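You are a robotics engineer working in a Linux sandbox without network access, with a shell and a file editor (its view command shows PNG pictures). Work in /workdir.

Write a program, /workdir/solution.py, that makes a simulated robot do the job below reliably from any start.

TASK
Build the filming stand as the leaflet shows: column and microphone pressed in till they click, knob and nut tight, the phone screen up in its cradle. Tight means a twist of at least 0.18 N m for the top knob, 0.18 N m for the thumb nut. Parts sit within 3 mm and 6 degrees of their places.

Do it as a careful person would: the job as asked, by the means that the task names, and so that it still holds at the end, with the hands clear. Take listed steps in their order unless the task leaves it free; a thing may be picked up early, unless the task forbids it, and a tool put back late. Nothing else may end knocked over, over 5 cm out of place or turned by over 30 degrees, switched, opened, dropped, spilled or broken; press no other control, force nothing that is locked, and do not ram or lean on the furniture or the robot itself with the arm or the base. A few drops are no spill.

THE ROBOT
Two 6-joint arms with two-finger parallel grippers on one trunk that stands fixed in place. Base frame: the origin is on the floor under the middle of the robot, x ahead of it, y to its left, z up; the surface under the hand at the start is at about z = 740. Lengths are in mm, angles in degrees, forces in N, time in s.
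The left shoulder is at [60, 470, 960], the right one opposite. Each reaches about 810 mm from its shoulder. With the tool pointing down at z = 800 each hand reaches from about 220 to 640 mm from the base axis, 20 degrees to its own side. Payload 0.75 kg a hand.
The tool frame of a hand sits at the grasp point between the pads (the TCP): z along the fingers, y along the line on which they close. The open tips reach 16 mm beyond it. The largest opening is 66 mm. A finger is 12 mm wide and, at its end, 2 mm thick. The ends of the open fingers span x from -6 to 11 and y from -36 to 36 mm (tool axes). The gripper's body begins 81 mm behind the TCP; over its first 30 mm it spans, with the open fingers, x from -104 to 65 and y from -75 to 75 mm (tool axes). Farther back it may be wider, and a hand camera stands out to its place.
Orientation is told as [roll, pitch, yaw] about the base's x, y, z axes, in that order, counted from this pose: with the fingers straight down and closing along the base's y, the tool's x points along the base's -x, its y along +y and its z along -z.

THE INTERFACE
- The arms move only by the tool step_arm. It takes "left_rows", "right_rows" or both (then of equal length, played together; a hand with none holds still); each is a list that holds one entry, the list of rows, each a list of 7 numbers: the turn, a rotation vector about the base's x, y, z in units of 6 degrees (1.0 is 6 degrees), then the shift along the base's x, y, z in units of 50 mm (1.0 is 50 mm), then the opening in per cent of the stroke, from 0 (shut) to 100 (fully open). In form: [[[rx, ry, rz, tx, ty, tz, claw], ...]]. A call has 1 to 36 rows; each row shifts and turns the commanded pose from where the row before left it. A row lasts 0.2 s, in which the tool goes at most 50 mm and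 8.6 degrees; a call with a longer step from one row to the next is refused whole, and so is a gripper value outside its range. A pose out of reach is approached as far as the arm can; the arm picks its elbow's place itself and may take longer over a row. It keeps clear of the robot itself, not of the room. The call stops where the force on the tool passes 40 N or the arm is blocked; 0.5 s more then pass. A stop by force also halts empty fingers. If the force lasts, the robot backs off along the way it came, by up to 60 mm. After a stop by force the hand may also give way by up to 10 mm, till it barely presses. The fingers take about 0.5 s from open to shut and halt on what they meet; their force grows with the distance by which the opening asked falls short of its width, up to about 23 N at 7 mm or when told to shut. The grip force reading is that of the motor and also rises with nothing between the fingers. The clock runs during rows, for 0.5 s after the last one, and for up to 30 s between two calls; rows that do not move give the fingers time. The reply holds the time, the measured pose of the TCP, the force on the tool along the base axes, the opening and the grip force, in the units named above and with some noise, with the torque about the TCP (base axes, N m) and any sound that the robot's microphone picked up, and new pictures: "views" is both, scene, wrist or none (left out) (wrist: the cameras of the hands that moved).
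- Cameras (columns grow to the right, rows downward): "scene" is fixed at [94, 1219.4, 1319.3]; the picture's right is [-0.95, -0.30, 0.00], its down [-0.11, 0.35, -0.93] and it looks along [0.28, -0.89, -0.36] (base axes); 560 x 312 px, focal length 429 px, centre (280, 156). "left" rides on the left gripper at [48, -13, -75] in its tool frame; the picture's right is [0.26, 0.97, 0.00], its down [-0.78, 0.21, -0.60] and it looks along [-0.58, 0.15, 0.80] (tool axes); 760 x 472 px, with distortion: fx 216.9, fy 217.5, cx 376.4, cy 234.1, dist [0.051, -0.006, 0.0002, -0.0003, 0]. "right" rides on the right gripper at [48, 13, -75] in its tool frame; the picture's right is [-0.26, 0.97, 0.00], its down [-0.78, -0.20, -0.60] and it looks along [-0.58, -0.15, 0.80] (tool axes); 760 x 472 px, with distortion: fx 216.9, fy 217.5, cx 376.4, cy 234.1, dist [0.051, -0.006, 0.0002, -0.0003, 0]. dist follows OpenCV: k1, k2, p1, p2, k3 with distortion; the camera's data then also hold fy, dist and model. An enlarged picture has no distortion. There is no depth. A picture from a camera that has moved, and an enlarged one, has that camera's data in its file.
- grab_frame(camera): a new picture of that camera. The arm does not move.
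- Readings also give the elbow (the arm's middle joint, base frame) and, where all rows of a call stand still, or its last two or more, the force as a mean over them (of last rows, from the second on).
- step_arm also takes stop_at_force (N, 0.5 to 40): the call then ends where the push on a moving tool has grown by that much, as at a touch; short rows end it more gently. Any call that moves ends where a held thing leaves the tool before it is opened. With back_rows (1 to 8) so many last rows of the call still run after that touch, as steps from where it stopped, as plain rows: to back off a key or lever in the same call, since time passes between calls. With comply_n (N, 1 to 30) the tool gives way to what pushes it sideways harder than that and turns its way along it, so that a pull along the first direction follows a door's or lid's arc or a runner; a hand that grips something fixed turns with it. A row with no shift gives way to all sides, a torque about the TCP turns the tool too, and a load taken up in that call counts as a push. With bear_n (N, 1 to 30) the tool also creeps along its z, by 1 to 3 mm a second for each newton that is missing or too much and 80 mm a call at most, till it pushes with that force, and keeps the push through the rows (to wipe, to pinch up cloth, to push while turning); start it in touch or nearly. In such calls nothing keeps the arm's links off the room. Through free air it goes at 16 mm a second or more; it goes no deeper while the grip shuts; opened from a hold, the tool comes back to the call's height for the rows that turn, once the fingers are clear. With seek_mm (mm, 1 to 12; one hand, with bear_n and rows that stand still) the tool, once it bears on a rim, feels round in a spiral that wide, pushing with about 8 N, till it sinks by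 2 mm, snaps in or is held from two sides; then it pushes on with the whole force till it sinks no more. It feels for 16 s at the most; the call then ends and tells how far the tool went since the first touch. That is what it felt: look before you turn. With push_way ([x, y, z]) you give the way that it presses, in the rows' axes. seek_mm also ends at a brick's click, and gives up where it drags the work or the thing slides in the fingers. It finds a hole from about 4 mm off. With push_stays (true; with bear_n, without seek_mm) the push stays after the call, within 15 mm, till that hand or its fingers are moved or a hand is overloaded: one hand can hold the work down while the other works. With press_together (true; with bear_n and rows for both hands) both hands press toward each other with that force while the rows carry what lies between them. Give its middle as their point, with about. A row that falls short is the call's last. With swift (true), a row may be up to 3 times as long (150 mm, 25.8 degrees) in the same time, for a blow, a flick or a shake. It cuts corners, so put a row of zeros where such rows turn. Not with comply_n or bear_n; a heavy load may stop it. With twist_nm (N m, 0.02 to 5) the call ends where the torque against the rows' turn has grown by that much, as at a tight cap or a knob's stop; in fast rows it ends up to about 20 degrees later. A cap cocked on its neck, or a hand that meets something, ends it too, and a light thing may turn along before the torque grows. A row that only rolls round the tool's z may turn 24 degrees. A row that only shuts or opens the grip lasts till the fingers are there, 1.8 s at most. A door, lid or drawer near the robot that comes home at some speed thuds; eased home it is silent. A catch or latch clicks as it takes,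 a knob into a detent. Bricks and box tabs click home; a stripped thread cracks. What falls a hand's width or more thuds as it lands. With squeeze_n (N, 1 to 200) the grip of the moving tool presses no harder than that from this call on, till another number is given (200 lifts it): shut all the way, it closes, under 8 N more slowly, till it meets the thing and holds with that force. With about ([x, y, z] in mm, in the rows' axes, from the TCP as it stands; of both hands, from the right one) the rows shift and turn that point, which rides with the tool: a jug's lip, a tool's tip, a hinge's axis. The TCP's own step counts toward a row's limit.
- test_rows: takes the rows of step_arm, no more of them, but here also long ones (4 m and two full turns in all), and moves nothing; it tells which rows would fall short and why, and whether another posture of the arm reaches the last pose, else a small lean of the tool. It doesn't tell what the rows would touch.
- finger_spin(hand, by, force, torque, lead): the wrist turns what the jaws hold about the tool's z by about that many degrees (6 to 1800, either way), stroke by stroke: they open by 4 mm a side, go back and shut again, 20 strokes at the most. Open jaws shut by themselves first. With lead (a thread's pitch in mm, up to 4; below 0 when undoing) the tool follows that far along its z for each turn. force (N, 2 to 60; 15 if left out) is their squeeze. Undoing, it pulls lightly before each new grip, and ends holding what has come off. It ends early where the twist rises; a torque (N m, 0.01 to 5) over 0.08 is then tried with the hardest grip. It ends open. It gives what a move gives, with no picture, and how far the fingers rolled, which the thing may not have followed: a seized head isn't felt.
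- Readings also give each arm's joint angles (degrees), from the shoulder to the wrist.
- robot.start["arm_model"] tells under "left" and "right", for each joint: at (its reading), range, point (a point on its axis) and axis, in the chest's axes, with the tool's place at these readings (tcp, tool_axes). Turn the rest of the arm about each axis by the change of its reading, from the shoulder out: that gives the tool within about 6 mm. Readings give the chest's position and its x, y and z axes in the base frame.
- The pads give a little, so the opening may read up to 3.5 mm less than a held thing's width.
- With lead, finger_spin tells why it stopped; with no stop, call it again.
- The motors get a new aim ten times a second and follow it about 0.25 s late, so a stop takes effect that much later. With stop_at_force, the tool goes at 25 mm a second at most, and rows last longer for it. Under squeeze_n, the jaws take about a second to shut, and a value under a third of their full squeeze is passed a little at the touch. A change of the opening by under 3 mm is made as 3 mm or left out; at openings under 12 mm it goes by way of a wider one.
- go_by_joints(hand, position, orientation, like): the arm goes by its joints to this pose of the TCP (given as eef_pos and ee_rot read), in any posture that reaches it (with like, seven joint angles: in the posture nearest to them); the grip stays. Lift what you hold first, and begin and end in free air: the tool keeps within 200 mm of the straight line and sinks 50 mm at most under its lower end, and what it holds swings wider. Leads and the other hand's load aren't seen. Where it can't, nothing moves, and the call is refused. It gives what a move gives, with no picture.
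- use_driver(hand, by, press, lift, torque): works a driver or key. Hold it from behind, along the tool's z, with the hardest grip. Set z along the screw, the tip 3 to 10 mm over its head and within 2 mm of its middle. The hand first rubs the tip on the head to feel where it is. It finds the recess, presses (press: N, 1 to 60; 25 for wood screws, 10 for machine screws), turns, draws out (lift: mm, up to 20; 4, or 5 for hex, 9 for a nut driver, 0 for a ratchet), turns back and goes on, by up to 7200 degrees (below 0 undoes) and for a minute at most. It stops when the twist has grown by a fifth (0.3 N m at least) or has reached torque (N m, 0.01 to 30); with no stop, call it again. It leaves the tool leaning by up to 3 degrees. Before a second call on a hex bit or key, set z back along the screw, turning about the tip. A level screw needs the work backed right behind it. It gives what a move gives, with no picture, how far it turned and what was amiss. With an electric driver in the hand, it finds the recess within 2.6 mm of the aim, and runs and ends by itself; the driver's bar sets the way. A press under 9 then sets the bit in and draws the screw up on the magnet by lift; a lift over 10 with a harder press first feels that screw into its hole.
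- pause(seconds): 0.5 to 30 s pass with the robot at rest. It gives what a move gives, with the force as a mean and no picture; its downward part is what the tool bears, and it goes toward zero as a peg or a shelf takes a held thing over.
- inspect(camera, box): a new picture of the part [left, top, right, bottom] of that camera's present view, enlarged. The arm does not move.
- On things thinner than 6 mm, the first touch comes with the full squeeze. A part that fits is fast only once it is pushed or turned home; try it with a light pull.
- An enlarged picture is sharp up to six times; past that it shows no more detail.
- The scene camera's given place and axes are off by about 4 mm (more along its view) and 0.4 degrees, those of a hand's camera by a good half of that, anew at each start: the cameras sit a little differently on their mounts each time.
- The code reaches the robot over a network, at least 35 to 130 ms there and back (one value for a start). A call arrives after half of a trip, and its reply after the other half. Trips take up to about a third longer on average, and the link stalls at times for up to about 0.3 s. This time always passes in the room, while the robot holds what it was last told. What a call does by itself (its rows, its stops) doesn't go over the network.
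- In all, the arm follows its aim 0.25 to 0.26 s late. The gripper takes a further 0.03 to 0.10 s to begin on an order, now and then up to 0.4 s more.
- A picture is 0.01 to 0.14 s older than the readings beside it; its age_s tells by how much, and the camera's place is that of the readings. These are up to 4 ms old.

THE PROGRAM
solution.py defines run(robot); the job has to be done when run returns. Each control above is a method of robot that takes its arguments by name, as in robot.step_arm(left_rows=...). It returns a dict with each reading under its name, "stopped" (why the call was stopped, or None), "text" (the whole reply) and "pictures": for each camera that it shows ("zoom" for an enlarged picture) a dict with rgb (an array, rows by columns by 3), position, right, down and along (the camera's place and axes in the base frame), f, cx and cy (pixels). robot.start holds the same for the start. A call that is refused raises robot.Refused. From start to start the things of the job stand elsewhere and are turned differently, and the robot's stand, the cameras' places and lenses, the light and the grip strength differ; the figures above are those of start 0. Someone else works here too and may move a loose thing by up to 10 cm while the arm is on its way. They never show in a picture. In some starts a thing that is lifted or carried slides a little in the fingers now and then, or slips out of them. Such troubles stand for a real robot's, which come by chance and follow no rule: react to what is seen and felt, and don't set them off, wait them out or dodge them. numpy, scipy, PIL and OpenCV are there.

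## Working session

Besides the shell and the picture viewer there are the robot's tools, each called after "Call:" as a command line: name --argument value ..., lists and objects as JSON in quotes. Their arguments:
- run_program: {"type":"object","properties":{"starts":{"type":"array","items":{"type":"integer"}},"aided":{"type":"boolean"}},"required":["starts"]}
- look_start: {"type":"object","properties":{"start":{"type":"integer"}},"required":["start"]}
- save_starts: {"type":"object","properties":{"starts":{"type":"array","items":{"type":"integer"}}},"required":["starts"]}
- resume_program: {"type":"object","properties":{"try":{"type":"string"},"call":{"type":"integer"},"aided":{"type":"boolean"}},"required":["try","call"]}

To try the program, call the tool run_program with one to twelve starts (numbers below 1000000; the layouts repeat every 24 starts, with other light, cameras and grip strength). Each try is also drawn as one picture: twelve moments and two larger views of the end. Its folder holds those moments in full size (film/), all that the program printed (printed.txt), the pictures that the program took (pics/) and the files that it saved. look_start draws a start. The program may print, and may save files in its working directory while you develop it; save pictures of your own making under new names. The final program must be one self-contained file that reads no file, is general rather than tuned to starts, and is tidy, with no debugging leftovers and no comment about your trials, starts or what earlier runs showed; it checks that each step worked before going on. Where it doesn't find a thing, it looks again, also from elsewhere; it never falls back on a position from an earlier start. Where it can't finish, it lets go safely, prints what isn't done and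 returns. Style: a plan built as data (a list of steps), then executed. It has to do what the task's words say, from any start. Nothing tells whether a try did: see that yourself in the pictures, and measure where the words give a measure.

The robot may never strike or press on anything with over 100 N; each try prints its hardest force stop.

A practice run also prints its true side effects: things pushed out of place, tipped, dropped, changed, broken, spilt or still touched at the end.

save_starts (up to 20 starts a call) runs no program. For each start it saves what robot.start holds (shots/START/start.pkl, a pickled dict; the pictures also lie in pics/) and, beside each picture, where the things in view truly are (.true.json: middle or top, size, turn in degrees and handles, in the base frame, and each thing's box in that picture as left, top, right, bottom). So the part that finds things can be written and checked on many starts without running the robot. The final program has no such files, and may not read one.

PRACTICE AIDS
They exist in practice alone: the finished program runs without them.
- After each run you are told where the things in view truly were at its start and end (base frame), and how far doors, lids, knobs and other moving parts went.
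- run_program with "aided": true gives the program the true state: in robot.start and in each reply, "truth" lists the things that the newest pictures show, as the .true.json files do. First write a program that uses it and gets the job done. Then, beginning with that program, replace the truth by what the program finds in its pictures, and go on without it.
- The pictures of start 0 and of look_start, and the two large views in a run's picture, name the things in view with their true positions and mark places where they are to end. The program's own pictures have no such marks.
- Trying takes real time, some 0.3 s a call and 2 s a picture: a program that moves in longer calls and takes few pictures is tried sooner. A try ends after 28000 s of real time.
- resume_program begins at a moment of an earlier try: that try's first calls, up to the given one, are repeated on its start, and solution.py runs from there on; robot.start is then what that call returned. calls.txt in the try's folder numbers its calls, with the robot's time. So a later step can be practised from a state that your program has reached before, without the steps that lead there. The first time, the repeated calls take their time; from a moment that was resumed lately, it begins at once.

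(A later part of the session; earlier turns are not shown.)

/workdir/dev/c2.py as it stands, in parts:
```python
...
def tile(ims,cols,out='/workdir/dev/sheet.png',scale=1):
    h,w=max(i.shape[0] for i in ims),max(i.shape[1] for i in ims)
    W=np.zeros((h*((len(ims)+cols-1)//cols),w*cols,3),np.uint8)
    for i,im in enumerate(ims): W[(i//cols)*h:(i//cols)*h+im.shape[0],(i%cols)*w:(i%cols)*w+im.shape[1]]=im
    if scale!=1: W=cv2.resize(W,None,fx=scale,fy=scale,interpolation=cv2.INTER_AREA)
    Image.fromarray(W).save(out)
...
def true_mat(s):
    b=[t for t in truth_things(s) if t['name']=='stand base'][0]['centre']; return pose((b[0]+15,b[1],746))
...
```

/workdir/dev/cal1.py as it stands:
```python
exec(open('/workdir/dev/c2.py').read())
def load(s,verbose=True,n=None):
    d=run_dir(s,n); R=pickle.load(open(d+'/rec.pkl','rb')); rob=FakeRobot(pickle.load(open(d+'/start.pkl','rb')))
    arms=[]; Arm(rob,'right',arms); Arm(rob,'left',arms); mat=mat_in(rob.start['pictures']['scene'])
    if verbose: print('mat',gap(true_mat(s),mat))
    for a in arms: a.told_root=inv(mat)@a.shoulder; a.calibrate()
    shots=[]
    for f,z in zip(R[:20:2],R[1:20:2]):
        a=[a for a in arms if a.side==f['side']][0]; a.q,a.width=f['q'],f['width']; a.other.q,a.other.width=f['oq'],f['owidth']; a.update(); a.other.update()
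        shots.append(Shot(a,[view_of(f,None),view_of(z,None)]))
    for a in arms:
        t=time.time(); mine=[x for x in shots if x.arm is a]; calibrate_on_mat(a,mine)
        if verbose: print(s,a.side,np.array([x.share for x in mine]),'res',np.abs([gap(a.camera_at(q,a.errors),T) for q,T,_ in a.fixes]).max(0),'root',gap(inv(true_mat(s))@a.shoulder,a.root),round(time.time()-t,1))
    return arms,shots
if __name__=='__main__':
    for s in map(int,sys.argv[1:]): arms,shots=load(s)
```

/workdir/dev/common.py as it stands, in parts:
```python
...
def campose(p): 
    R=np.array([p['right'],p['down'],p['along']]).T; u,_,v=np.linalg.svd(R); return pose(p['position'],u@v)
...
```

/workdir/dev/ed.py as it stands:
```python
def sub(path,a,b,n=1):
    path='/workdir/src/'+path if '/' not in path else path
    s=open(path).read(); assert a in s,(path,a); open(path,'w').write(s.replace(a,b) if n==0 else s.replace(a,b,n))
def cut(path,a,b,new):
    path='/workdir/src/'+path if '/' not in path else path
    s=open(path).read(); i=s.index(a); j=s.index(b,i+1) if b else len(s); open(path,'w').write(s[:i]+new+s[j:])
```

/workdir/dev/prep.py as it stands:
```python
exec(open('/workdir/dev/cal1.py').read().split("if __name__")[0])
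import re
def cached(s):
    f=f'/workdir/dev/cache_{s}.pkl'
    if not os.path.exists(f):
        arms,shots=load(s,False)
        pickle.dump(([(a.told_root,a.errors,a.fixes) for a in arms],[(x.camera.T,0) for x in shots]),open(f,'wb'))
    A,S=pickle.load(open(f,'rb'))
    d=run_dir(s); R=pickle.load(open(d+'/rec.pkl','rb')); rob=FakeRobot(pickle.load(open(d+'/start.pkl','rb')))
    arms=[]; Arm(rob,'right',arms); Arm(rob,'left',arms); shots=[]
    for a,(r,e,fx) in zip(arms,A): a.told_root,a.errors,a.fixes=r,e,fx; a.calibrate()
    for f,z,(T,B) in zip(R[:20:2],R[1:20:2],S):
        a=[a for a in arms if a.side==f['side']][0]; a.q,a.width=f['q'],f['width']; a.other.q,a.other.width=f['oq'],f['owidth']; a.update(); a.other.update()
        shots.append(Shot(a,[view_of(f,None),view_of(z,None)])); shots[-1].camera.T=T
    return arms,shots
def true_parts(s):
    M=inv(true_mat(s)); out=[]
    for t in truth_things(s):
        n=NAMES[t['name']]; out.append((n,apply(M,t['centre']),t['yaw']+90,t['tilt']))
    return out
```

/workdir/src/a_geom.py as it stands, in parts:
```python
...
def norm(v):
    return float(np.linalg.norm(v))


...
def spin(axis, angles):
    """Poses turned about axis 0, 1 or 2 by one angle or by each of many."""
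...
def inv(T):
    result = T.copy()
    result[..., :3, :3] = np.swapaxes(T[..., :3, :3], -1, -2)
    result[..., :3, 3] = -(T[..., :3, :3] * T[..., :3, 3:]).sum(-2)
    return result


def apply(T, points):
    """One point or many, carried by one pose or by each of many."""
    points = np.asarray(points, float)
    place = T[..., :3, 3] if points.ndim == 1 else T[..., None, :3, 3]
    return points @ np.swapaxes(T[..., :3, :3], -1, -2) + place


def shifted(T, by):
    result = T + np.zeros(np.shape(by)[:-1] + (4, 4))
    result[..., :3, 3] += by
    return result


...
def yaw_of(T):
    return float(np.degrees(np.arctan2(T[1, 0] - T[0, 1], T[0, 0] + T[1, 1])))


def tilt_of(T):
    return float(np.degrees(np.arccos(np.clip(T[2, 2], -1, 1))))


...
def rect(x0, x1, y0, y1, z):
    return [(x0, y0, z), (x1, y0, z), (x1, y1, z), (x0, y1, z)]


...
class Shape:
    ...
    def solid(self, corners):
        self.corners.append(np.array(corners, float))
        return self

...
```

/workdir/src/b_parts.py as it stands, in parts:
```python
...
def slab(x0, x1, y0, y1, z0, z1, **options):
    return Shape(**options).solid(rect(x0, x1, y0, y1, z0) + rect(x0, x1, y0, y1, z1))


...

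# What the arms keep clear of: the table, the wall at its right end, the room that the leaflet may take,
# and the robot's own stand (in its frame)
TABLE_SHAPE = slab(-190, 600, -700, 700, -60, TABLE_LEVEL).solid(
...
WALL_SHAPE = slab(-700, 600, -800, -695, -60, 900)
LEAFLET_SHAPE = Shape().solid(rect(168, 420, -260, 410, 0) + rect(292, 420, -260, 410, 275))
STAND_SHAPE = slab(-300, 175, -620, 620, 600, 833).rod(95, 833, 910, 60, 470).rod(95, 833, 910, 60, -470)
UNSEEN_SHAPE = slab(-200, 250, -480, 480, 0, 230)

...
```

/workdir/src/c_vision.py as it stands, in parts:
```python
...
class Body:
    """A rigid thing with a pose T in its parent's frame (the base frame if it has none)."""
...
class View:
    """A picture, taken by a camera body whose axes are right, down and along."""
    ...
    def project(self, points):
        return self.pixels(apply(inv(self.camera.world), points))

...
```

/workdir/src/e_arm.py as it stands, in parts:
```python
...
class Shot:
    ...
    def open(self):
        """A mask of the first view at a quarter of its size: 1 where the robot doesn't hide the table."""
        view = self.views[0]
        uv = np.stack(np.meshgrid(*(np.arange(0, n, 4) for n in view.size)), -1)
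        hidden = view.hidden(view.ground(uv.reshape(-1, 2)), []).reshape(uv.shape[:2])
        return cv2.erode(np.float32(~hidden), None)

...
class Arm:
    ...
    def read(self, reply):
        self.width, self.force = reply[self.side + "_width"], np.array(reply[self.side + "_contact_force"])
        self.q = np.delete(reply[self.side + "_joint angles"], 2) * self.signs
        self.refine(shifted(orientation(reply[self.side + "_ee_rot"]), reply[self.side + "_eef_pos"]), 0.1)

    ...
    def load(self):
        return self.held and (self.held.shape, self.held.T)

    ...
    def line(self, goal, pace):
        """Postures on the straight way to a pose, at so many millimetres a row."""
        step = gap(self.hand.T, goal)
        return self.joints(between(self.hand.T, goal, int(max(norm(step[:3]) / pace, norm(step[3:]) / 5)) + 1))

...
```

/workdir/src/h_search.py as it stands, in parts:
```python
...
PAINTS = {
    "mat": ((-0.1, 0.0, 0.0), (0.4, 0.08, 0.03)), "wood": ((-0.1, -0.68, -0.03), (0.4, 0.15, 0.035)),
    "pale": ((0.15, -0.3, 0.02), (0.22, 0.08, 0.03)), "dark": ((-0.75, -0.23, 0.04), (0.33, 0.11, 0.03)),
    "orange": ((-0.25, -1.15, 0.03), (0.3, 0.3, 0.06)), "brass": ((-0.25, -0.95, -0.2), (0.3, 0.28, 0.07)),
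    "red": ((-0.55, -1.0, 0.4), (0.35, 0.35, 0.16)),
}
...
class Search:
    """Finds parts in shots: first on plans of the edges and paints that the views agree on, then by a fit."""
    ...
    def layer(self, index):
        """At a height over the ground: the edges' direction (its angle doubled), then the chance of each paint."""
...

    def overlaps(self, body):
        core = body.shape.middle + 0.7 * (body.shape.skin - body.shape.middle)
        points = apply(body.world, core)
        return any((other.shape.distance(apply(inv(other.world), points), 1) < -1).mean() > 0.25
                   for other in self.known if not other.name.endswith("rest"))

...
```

View /workdir/dev/sheet.png

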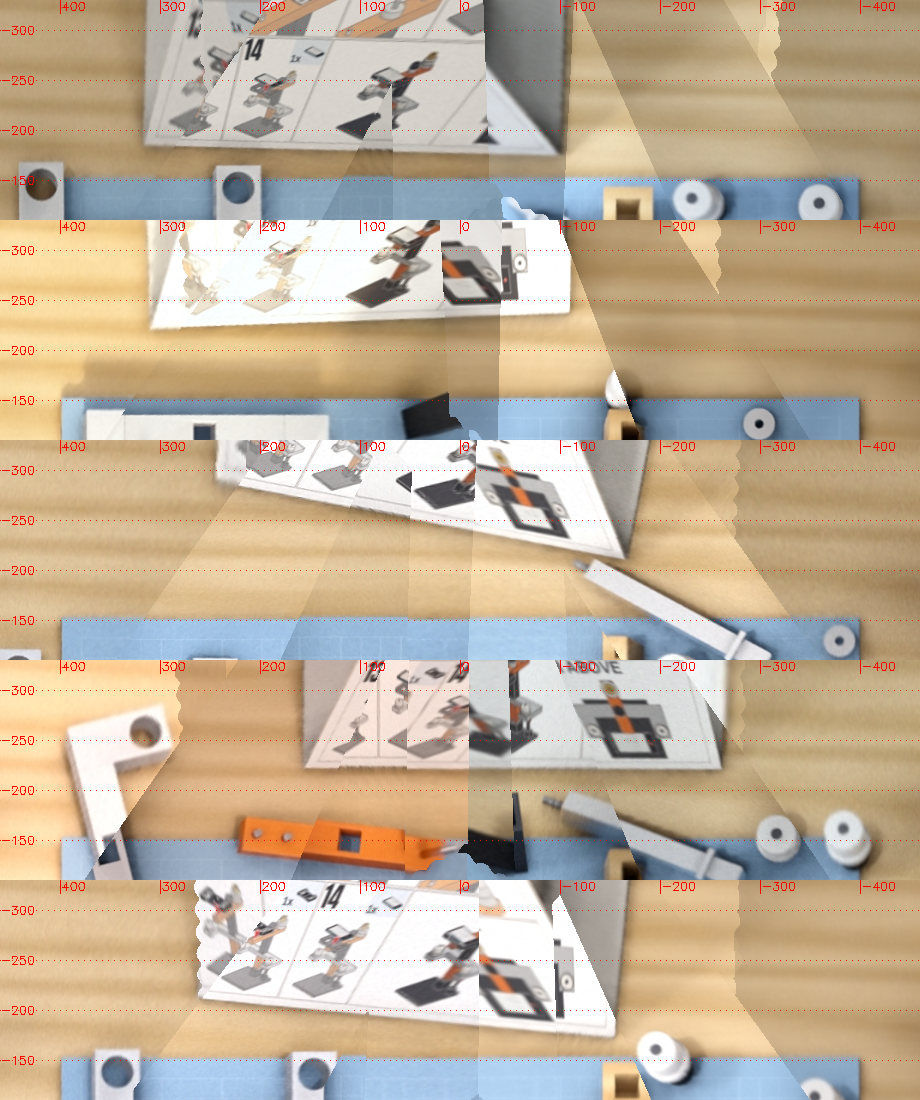

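```bash
cd /workdir && python3 - <<'E'
exec(open('dev/ed.py').read())
sub('b_parts.py','''# What the arms keep clear of: the table, the wall at its right end, the room that the leaflet may take,
# and the robot's own stand (in its frame)''','''# What the arms keep clear of: the table, the wall at its right end, the leaflet (from the middle of its foot),
# the robot's own stand (in its frame) and, till they are found, the room that the parts and the leaflet may take''')
sub('b_parts.py','''LEAFLET_SHAPE = Shape().solid(rect(168, 420, -260, 410, 0) + rect(292, 420, -260, 410, 275))''',
'''LEAFLET_SHAPE = Shape().solid(rect(-4, 250, -225, 225, 0) + rect(150, 250, -225, 225, 275))''')
sub('b_parts.py','''UNSEEN_SHAPE = slab(-200, 250, -480, 480, 0, 230)''','''UNSEEN_SHAPE = slab(-200, 250, -480, 480, 0, 230).solid(rect(168, 500, -300, 400, 0) + rect(320, 500, -300, 400, 275))''')
sub('h_search.py','''    def overlaps(self, body):''','''    def leaflet(self):
        """Where the leaflet stands: at the line, as long as its foot, that best parts wood from what lies behind."""
        wood = self.layer(0)[2 + list(PAINTS).index("wood")].astype(np.float32)
        foot = np.stack(np.meshgrid([8, 16], np.linspace(-200, 200, 21), [0]), -1).reshape(-1, 3)
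        spots = np.stack(np.meshgrid(np.arange(165, 300, 3), np.arange(-150, 250, 10), [0]), -1).reshape(-1, 3)
        poses = shifted(spin(2, np.arange(-15, 16, 1.5)), spots[:, None]).reshape(-1, 4, 4)

        def wood_at(points):
            cells = ((apply(poses, points)[..., :2] - self.grid[0, 0]) / self.CELL).round().astype(int)
            return wood[cells[..., 0].clip(0, len(wood) - 1), cells[..., 1]].mean(1)

        return poses[(wood_at(foot * (-1, 1, 1)) - wood_at(foot)).argmax()]

    def overlaps(self, body):''')
E
cat > dev/lf3.py <<'E'
exec(open('/workdir/dev/prep.py').read())
ims=[]
for s in (0,1,4,5,7,8,9,13):
    arms,shots=cached(s); t=time.time(); S=Search(shots,[]); T=S.leaflet(); print(s,T[:2,3],yaw_of(T),time.time()-t)
    pic=arms[0].robot.start['pictures']['scene']; v=View(pic,Body('c',None,inv(true_mat(s))@campose(pic)))
    im=cv2.resize(v.rgb,None,fx=2,fy=2,interpolation=cv2.INTER_CUBIC)
    C=apply(T,LEAFLET_SHAPE.corners[0]); uv=v.project(C)*2
    for a,b in ((0,3),(0,4),(3,7),(4,7),(2,3),(6,7),(2,6)): cv2.line(im,tuple(uv[a].astype(int)),tuple(uv[b].astype(int)),(255,0,0),1)
    c=uv.mean(0).astype(int); ims.append(im[max(0,c[1]-190):c[1]+150,max(0,c[0]-190):c[0]+190])
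tile(ims,4)
E
cat dev/c2.py | head -20 | cut -c1-200; python3 dev/lf3.py
```

```text
import sys,pickle,json,time,glob,os
for f in sorted(glob.glob('/workdir/src/*.py')): exec(compile(open(f).read(),f,'exec'))
from PIL import Image
def overlay(view,bodies,hiders,S=1,gamma=.7,flip=True):
    im=cv2.resize((255*(view.rgb/255.)**gamma).astype(np.uint8),None,fx=S,fy=S,interpolation=cv2.INTER_CUBIC)
    for t in traces_of([view],bodies,hiders,1):
        uv=t.misses()[1]
        for q,m in zip(uv,t.matched()): cv2.circle(im,(int(((q[0]+.5)*S-.5)*16),int(((q[1]+.5)*S-.5)*16)),14,(0,255,0) if m else (255,0,0),-1,cv2.LINE_AA,4)
    return np.ascontiguousarray(im[::-1,::-1]) if flip else im
def tile(ims,cols,out='/workdir/dev/sheet.png',scale=1):
    h,w=max(i.shape[0] for i in ims),max(i.shape[1] for i in ims)
    W=np.zeros((h*((len(ims)+cols-1)//cols),w*cols,3),np.uint8)
    for i,im in enumerate(ims): W[(i//cols)*h:(i//cols)*h+im.shape[0],(i%cols)*w:(i%cols)*w+im.shape[1]]=im
    if scale!=1: W=cv2.resize(W,None,fx=scale,fy=scale,interpolation=cv2.INTER_AREA)
    Image.fromarray(W).save(out)
NAMES={'stand base':'base','square column':'column','microphone':'microphone','short spacer':'short spacer','long spacer':'long spacer','lamp yoke':'yoke','camera boom':'boom','thick washer':'washer',
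CENTRE={'base':(0,0,21),'column':(0,0,109),'microphone':(0,0,37),'short spacer':(0,0,27.5),'long spacer':(0,0,37.5),'yoke':(-29,0,8),'boom':(-20,0,28),'washer':(0,0,4.5),'weight':(0,0,6),'knob':(0,0,1
def truth_things(s):
    seen={}
    for c in ('scene','left','right'):
0 [186. 110.] -1.5000000000000002 1.8371453285217285Traceback (most recent call last):
  File "/workdir/dev/lf3.py", line 5, in <module>
    pic=arms[0].robot.start['pictures']['scene']; v=View(pic,Body('c',None,inv(true_mat(s))@campose(pic)))
                                                                                            ^^^^^^^
NameError: name 'campose' is not defined
```

View /workdir/dev/sheet.png

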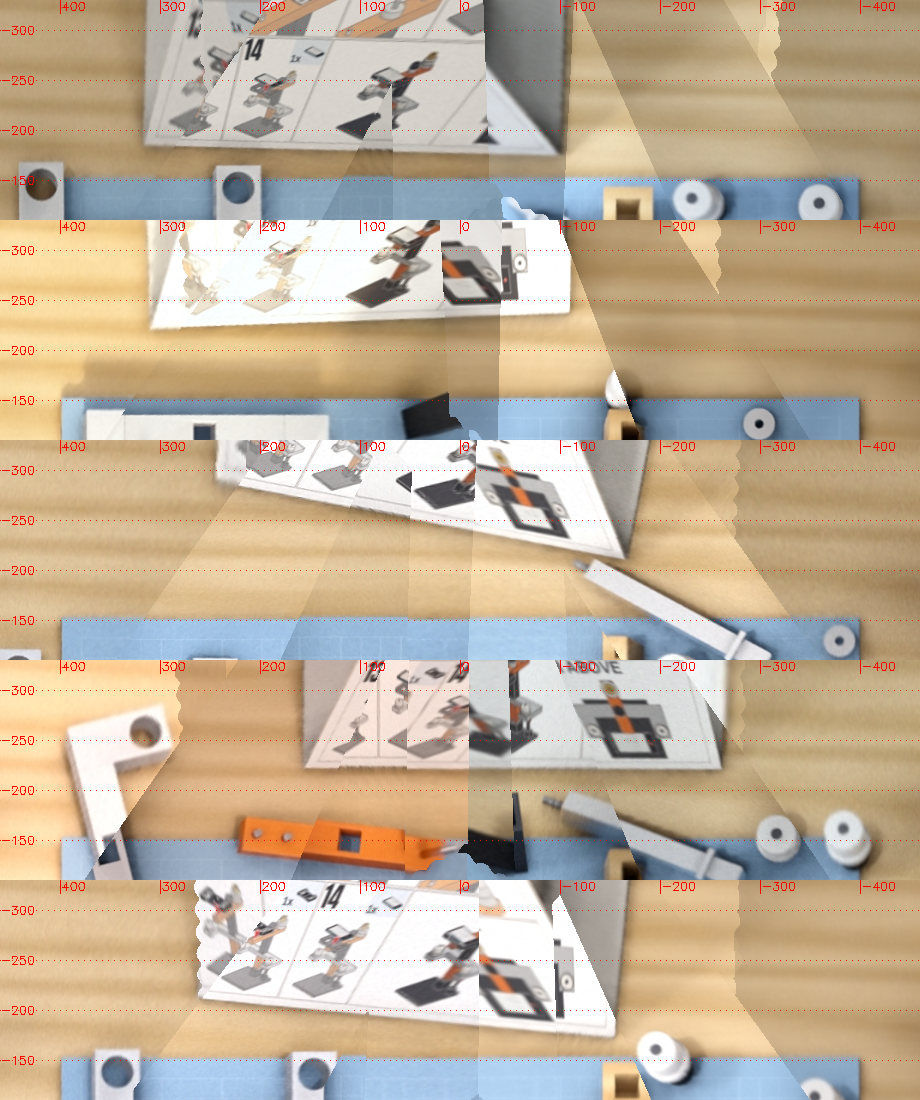

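```bash
cd /workdir && sed -i 's/campose/camera_pose/' dev/lf3.py && python3 dev/lf3.py
```

```text
0 [186. 110.] -1.5000000000000002 1.8367063999176025
1 [228. 100.] 3.0000000000000004 1.567462682723999
4 [219. 120.] 3.0000000000000004 1.6849408149719238
5 [255.  40.] -10.5 1.6246843338012695
7 [ 177. -110.] -1.5000000000000002 1.7077200412750244
8 [204. -40.] -4.5 1.6281630992889404
9 [219. -50.] 0.0 1.6546547412872314
13 [195.  60.] -6.000000000000001 1.684873104095459
```

View /workdir/dev/sheet.png

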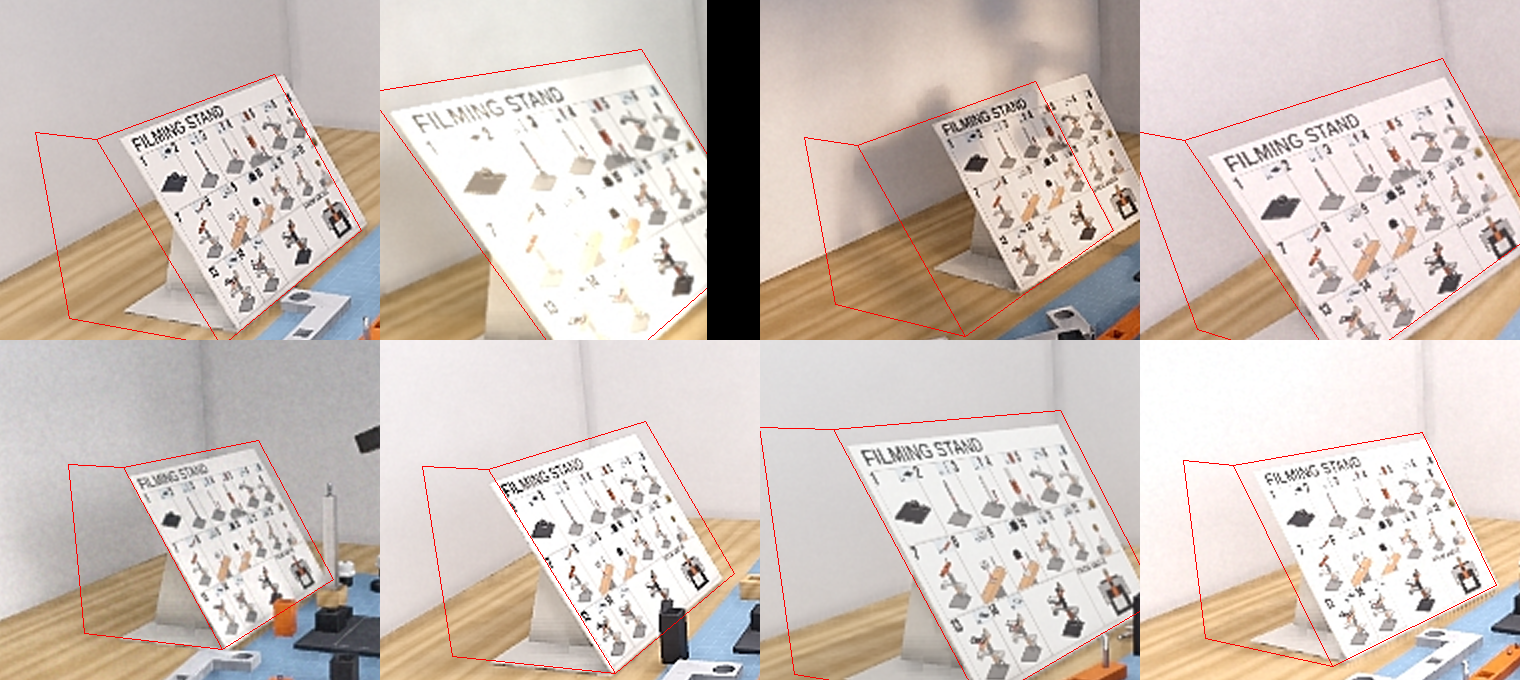

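```bash
cd /workdir && python3 - <<'E'
exec(open('dev/ed.py').read())
cut('h_search.py','    def leaflet(self):','    def overlaps(self','''    def leaflet(self):
        """Where the leaflet stands: on the edge, as long as its foot, that has wood before it and paper behind it."""
        across, wood = self.layer(0)[[0, 2 + list(PAINTS).index("wood")]]
        spots = np.stack(np.meshgrid(np.arange(165, 300, 2), np.arange(-150, 250, 10), [0]), -1).reshape(-1, 3)
        poses = shifted(spin(2, np.arange(-15, 15.5)), spots[:, None]).reshape(-1, 4, 4)

        def along_foot(plan, x):
            points = apply(poses, x * X + np.outer(np.linspace(-200, 200, 21), Y))[..., :2]
            cells = ((points - self.grid[0, 0]) / self.CELL).round().astype(int)
            return plan[cells[..., 0].clip(0, len(plan) - 1), cells[..., 1]].mean(1)

        return poses[(along_foot(across, 0) + along_foot(wood, -10) - along_foot(wood, 10)).argmax()]

''')
E
cat dev/ed.py; python3 dev/lf3.py; sed -n '/def leaflet/,/def overlaps/p' src/h_search.py | tail -4
```

```text
def sub(path,a,b,n=1):
    path='/workdir/src/'+path if '/' not in path else path
    s=open(path).read(); assert a in s,(path,a); open(path,'w').write(s.replace(a,b) if n==0 else s.replace(a,b,n))
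def cut(path,a,b,new):
    path='/workdir/src/'+path if '/' not in path else path
    s=open(path).read(); i=s.index(a); j=s.index(b,i+1) if b else len(s); open(path,'w').write(s[:i]+new+s[j:])
0 [181. 110.] -1.0 1.8858883380889893
1 [229. 100.] 2.0 1.7676711082458496
4 [213. -10.] -1.0 1.6920971870422363
5 [251.  40.] -11.0 1.776174545288086
7 [ 173. -110.] -1.0 1.6444153785705566
8 [205. -40.] -4.0 1.7268695831298828
9 [223. -50.] 0.0 1.7074122428894043
13 [193.  60.] -6.000000000000001 1.737349271774292

        return poses[(along_foot(across, 0) + along_foot(wood, -10) - along_foot(wood, 10)).argmax()]

    def overlaps(self, body):
```

```bash
cd /workdir && for s in 0 4 5; do echo start $s; grep -h "look_at" runs/026_start$s/log.txt | tr -s ' ' | sed 's/\[ /[/g; s/ \]/]/g' | cut -d' ' -f5- | cut -c1-90 | paste - - ; done; ls runs/026_start0 | head -30; grep -h ">" runs/02[5-8]_start*/log.txt | cut -c12- | sort | uniq -c | sort -rn | head
```

```text
start 0
look_at column 0.94/329 | column[-1.2 -1.4 1.4 0.4 -0.1 0.1]	look_at_load column 0.89/193 | column[0.5 -1.4 -1.3 4.8 -1.3 -2.2]
look_at microp 0.91/189 | microp[-0.1 -0.6 0.1 0.1 0.5 0.9]	look_at_load microp 0.95/113 | microp[0.2 0. -0. 0.2 -0.1 0.4]
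look_at short 0.90/237 | short [0.1 0.1 0.5 -0. 0.3 -0.5]	look_at_load short 0.97/171 | short [0.6 0.3 0.3 0.3 0.2 0.5]
look_at yoke 0.95/373 | 	look_at_load yoke 0.94/249 | yoke[0.5 0.3 -0.2 0.3 0. -0.2]
look_at_load yoke 0.92/247 | 	look_at yoke 0.93/354 | yoke[1.3 -1.3 -0.4 -0.3 0.1 0.2]
look_at yoke 0.85/209 | yoke[-0.1 0.2 0.2 0.2 -0.3 -0.]	look_at_load yoke 0.83/213 | yoke[-1. 0.2 -0.5 -0.1 -0.6 0.4]
look_at long s 0.98/359 | long s[0. -0.7 0.2 -0.2 -0.6 -1.6]	look_at_load long s 0.97/221 | long s[0.2 -0.1 0.1 0.7 0.8 0.4]
look_at boom 0.94/377 | boom[0.4 -1.5 1.5 -0.1 -0.1 -0.]	look_at_load boom 0.82/224 | boom[-1.4 0.1 1.9 0.6 0.7 -0.4]
look_at_load boom 0.80/265 | boom[0.3 -0.2 -0.7 0.4 -0.3 -0.2]	look_at boom 0.94/370 | boom[1.4 2.9 0.8 0.2 0.4 0.5]
look_at boom 0.90/387 | boom[-0.4 -0.6 -0.3 0.2 -0.8 0.]	look_at_load boom 0.94/394 | boom[0.2 -0.2 -0.8 1.1 0.6 0.6]
look_at washer 0.97/192 | washer[0.6 0.8 0.6 0.4 0.4 0.]	look_at_load washer 0.99/136 | washer[0.8 0.3 -0.5 -0.2 -0.1 0.2]
start 4
look_at column 0.94/317 | column[0.2 1. 0.8 0.2 -0.1 0.1]	look_at_load column 0.91/162 | column[-1.3 0.8 -0.1 0.5 -0.8 -0.4]
look_at microp 0.98/270 | microp[-0.2 0.3 2. 0.8 0.1 0.3]	look_at_load microp 0.94/211 | microp[0.5 0.5 -1.1 0.1 0.6 -0.3]
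look_at short 0.96/339 | short [-1. -0.9 -0. 0.2 0.6 -0.4]	look_at_load short 1.00/218 | short [0. -1. -1.1 1.2 0.7 -0.8]
look_at yoke 0.92/249 | yoke[1.3 -0.4 0.3 -0.1 -0.3 -0.2]	look_at_load yoke 0.87/227 | yoke[-0.4 0.2 -0.4 -0.1 0.1 -0.1]
look_at long s 0.93/301 | long s[-0.4 -0.3 0.8 -0.2 0.5 -1.]	look_at_load long s 0.97/184 | long s[0.3 -0.2 0.2 0.3 0.6 0.3]
look_at boom 0.93/419 | boom[-0. -0.7 0.6 0.1 0.6 -0.1]	look_at_load boom 0.91/280 | boom[0. 0. 0.2 -0.3 0.2 0.2]
look_at washer 0.98/194 | washer[-2.2 -2.4 0.4 -0.4 0.7 0.]	look_at_load washer 0.98/131 | washer[0.3 0.8 -0.4 -0. 0.1 0.]
start 5
look_at column 0.95/409 | column[0.6 1.6 2.4 0.4 1.7 -0.2]	look_at_load column 0.86/305 | column[-1.9 -0.8 1.7 2.3 1.1 2.1]
look_at_load column 0.87/308 | 	look_at column 0.95/402 | column[2.1 3.3 3.4 -0.8 -0. -0.9]
look_at column 0.95/319 | column[-0.5 0.2 -1.7 0.2 0.2 -0.1]	look_at_load column 0.95/209 | column[-0. -0.8 -0.1 0.2 -0.2 0.2]
look_at microp 0.94/262 | microp[0.9 -0.3 0.9 -0.3 -0.6 0.3]	look_at_load microp 0.96/212 | microp[0.7 0.1 -1.2 -0. 1.1 0.1]
look_at short 0.97/326 | short [-0.2 -1.1 -0.1 -0.4 -0.9 -1.6]	look_at_load short 0.99/137 | short [0.4 -0.3 -0.3 -1. 0.6 -0.6]
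look_at yoke 0.99/322 | yoke[0.8 0.4 -0.2 0.3 -0.1 0.1]	look_at_load yoke 0.98/234 | yoke[0.3 -0.4 -0.1 -0.1 0.1 0.2]
look_at_load yoke 0.98/235 | yoke[-1.5 -0.1 3.1 0.1 -2.4 -0.1]	look_at yoke 1.00/319 | yoke[2.2 -0.6 -0.1 0.2 0.1 0.2]
look_at yoke 0.98/180 | yoke[-0.5 -0.3 0.4 -0.1 0.1 -0.2]	look_at_load yoke 0.99/155 | yoke[0.5 -0.5 -0.9 0.4 0.2 -0.3]
look_at long s 0.94/264 | long s[0.3 -0.8 0.6 -0.7 -0. -0.]	look_at_load long s 0.98/170 | long s[0.6 -0.3 -0.7 -0.5 1.1 -0.3]
look_at boom 0.95/310 | boom[1.3 -1.9 0.9 -0.1 0.5 -0.]	look_at_load boom 0.89/247 | boom[-0.7 -0.6 1. 0.6 0.1 -0.5]
look_at washer 0.97/191 | washer[1.5 1.4 1.1 0.3 1.2 0.]	look_at_load washer 0.99/135 | washer[0.3 0.2 -0.7 0.1 0.2 -0.1]
calls.txt
film
film.png
fits
log.txt
pics
printed.txt
solution.py
state_0.pkl
state_1.pkl
state_2.pkl
state_3.pkl
state_4.pkl
state_5.pkl
state_6.pkl
state_7.pkl
state_8.pkl
state_9.pkl
      7   > heard: snap
      1 Trouble: the right arm was stopped (stopped in row 3 (right hand): the arm was blocked; the commanded pose is now the measured one)
      1 Trouble: the right arm was stopped (stopped in row 20 (right hand): the arm was blocked (forearm on something outside); the commanded pose is now the measured one)
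      1 Trouble: the left arm can't reach that far
      1   > the right forearm leant on something, up to 39 N hardest press of base, trunk or arm so far: 32 N stops so far: 1 stopped in row 3 (right hand): the arm was blocked; the commanded pose is now the measured one
      1   > the right forearm leant on something, up to 36 N stops so far: 1 stopped in row 20 (right hand): the arm was blocked (forearm on something outside); the commanded pose is now the measured one
      1   > the right forearm leant on something, up to 23 N
      1   > heard: thud
```

```bash
cd /workdir && ls runs | tr '\n' ' '; cat runs/026_start5/printed.txt | head; head -5 runs/026_start5/calls.txt; for s in 0 4 5 13; do grep stock_up runs/026_start$s/log.txt | cut -c1-420; done; python3 - <<'E'
exec(open('/workdir/dev/prep.py').read())
for s in (0,1,4,5,7,8,9,13):
    F=pickle.load(open(f'/workdir/dev/found_{s}.pkl','rb')); out=[]
    for n,c,yaw,tilt in true_parts(s):
        d=[(norm(apply(T,CENTRE[n])-c),apply(T,CENTRE[n])-c,tilt_of(T)) for m,T in F if m==n]
        if not d or min(x[0] for x in d)>6: out.append((n,c.round(),d and min(d,key=lambda x:x[0])[1:]))
    print(s,out)
E
```

```text
002_start1 003_start0 004_start0 005_start0 007_start0 008_start0 009_start0 010_start0 011_start0 012_start0 013_start0 014_start0 014_start1 015_start4 016_start0 016_start1 016_start13 016_start5 016_start7 016_start8 016_start9 017_start4 018_start4 019_start0 019_start4 019_start5 020_start0 021_start4 021_start5 021_start9 022_start4 023_start4 024_start0 025_start4 026_start0 026_start13 026_start4 026_start5 027_start13 027_start4 028_start0 1 0.9 s go_by_joints
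2 1.8 s go_by_joints
3 3.5 s step_arm
4 3.8 s grab_frame
5 3.9 s inspect
  34    57 stock_up base[-15   0  -1] yoke[ 81 323   0] boom[-12 270   0] cradl[-134  338    0] phone[ -90 -200   11] colum[ 100 -165    0] colum[111 -71  16] lamp[ 120 -254    1] lamp[ 116 -363    1] long [-132   17    0] short[-92 117   0] micro[ -90 -365    1] micro[  19 -312    5] weigh[ -12 -159    0] weigh[  36 -261    0] knob[ -27 -364    0] washe[  29 -374    0] nut[-120 -287    0]
  34    58 stock_up base[-15   0   0] yoke[ 96 364   0] boom[-12 270   0] cradl[-134  330    0] phone[ -90 -200   12] colum[ 100 -165    0] colum[ 222 -389    8] lamp[  70 -388    1] lamp[ 120 -244    1] long [-22 388   0] short[-131  184    1] micro[ -90 -365    0] micro[-181 -390   -3] weigh[  53 -158    0] weigh[  47 -245    0] knob[ -13 -332    0] washe[  49 -297    0] nut[ -16 -162    0]
  34    58 stock_up base[-15   0   0] yoke[ 35 348   0] boom[-12 270   0] cradl[-144  169    0] phone[ -90 -200   12] colum[ 100 -165    0] colum[  98 -311   18] lamp[  19 -320    1] lamp[  87 -233    1] long [-149 -107    0] short[-141   15    0] micro[ -90 -365    1] micro[  -6 -366    5] weigh[  10 -230    0] weigh[  10 -155    0] knob[-131 -312    0] washe[ 122 -382    0] nut[-141 -389    0]
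  34    56 stock_up base[-15   0   0] yoke[ 74 253   0] boom[-11 270   0] cradl[-122  405    0] phone[ -90 -200   12] colum[ 100 -165    0] colum[ -49 -453   10] lamp[ 137 -222    1] lamp[  90 -373    1] long [-140  -60    0] short[-100  200    0] micro[ -90 -365    1] micro[ -12 -291    5] weigh[  14 -168    0] weigh[  10 -230    0] knob[  65 -285    0] washe[  10 -300    0] nut[-126 -298    0]
0 []
1 []
4 []
5 []
7 [('column', array([ 100., -165.,  113.]), (array([ 20.51, 436.4 , -97.64]), 89.59725850393455))]
8 []
9 []
13 []
```

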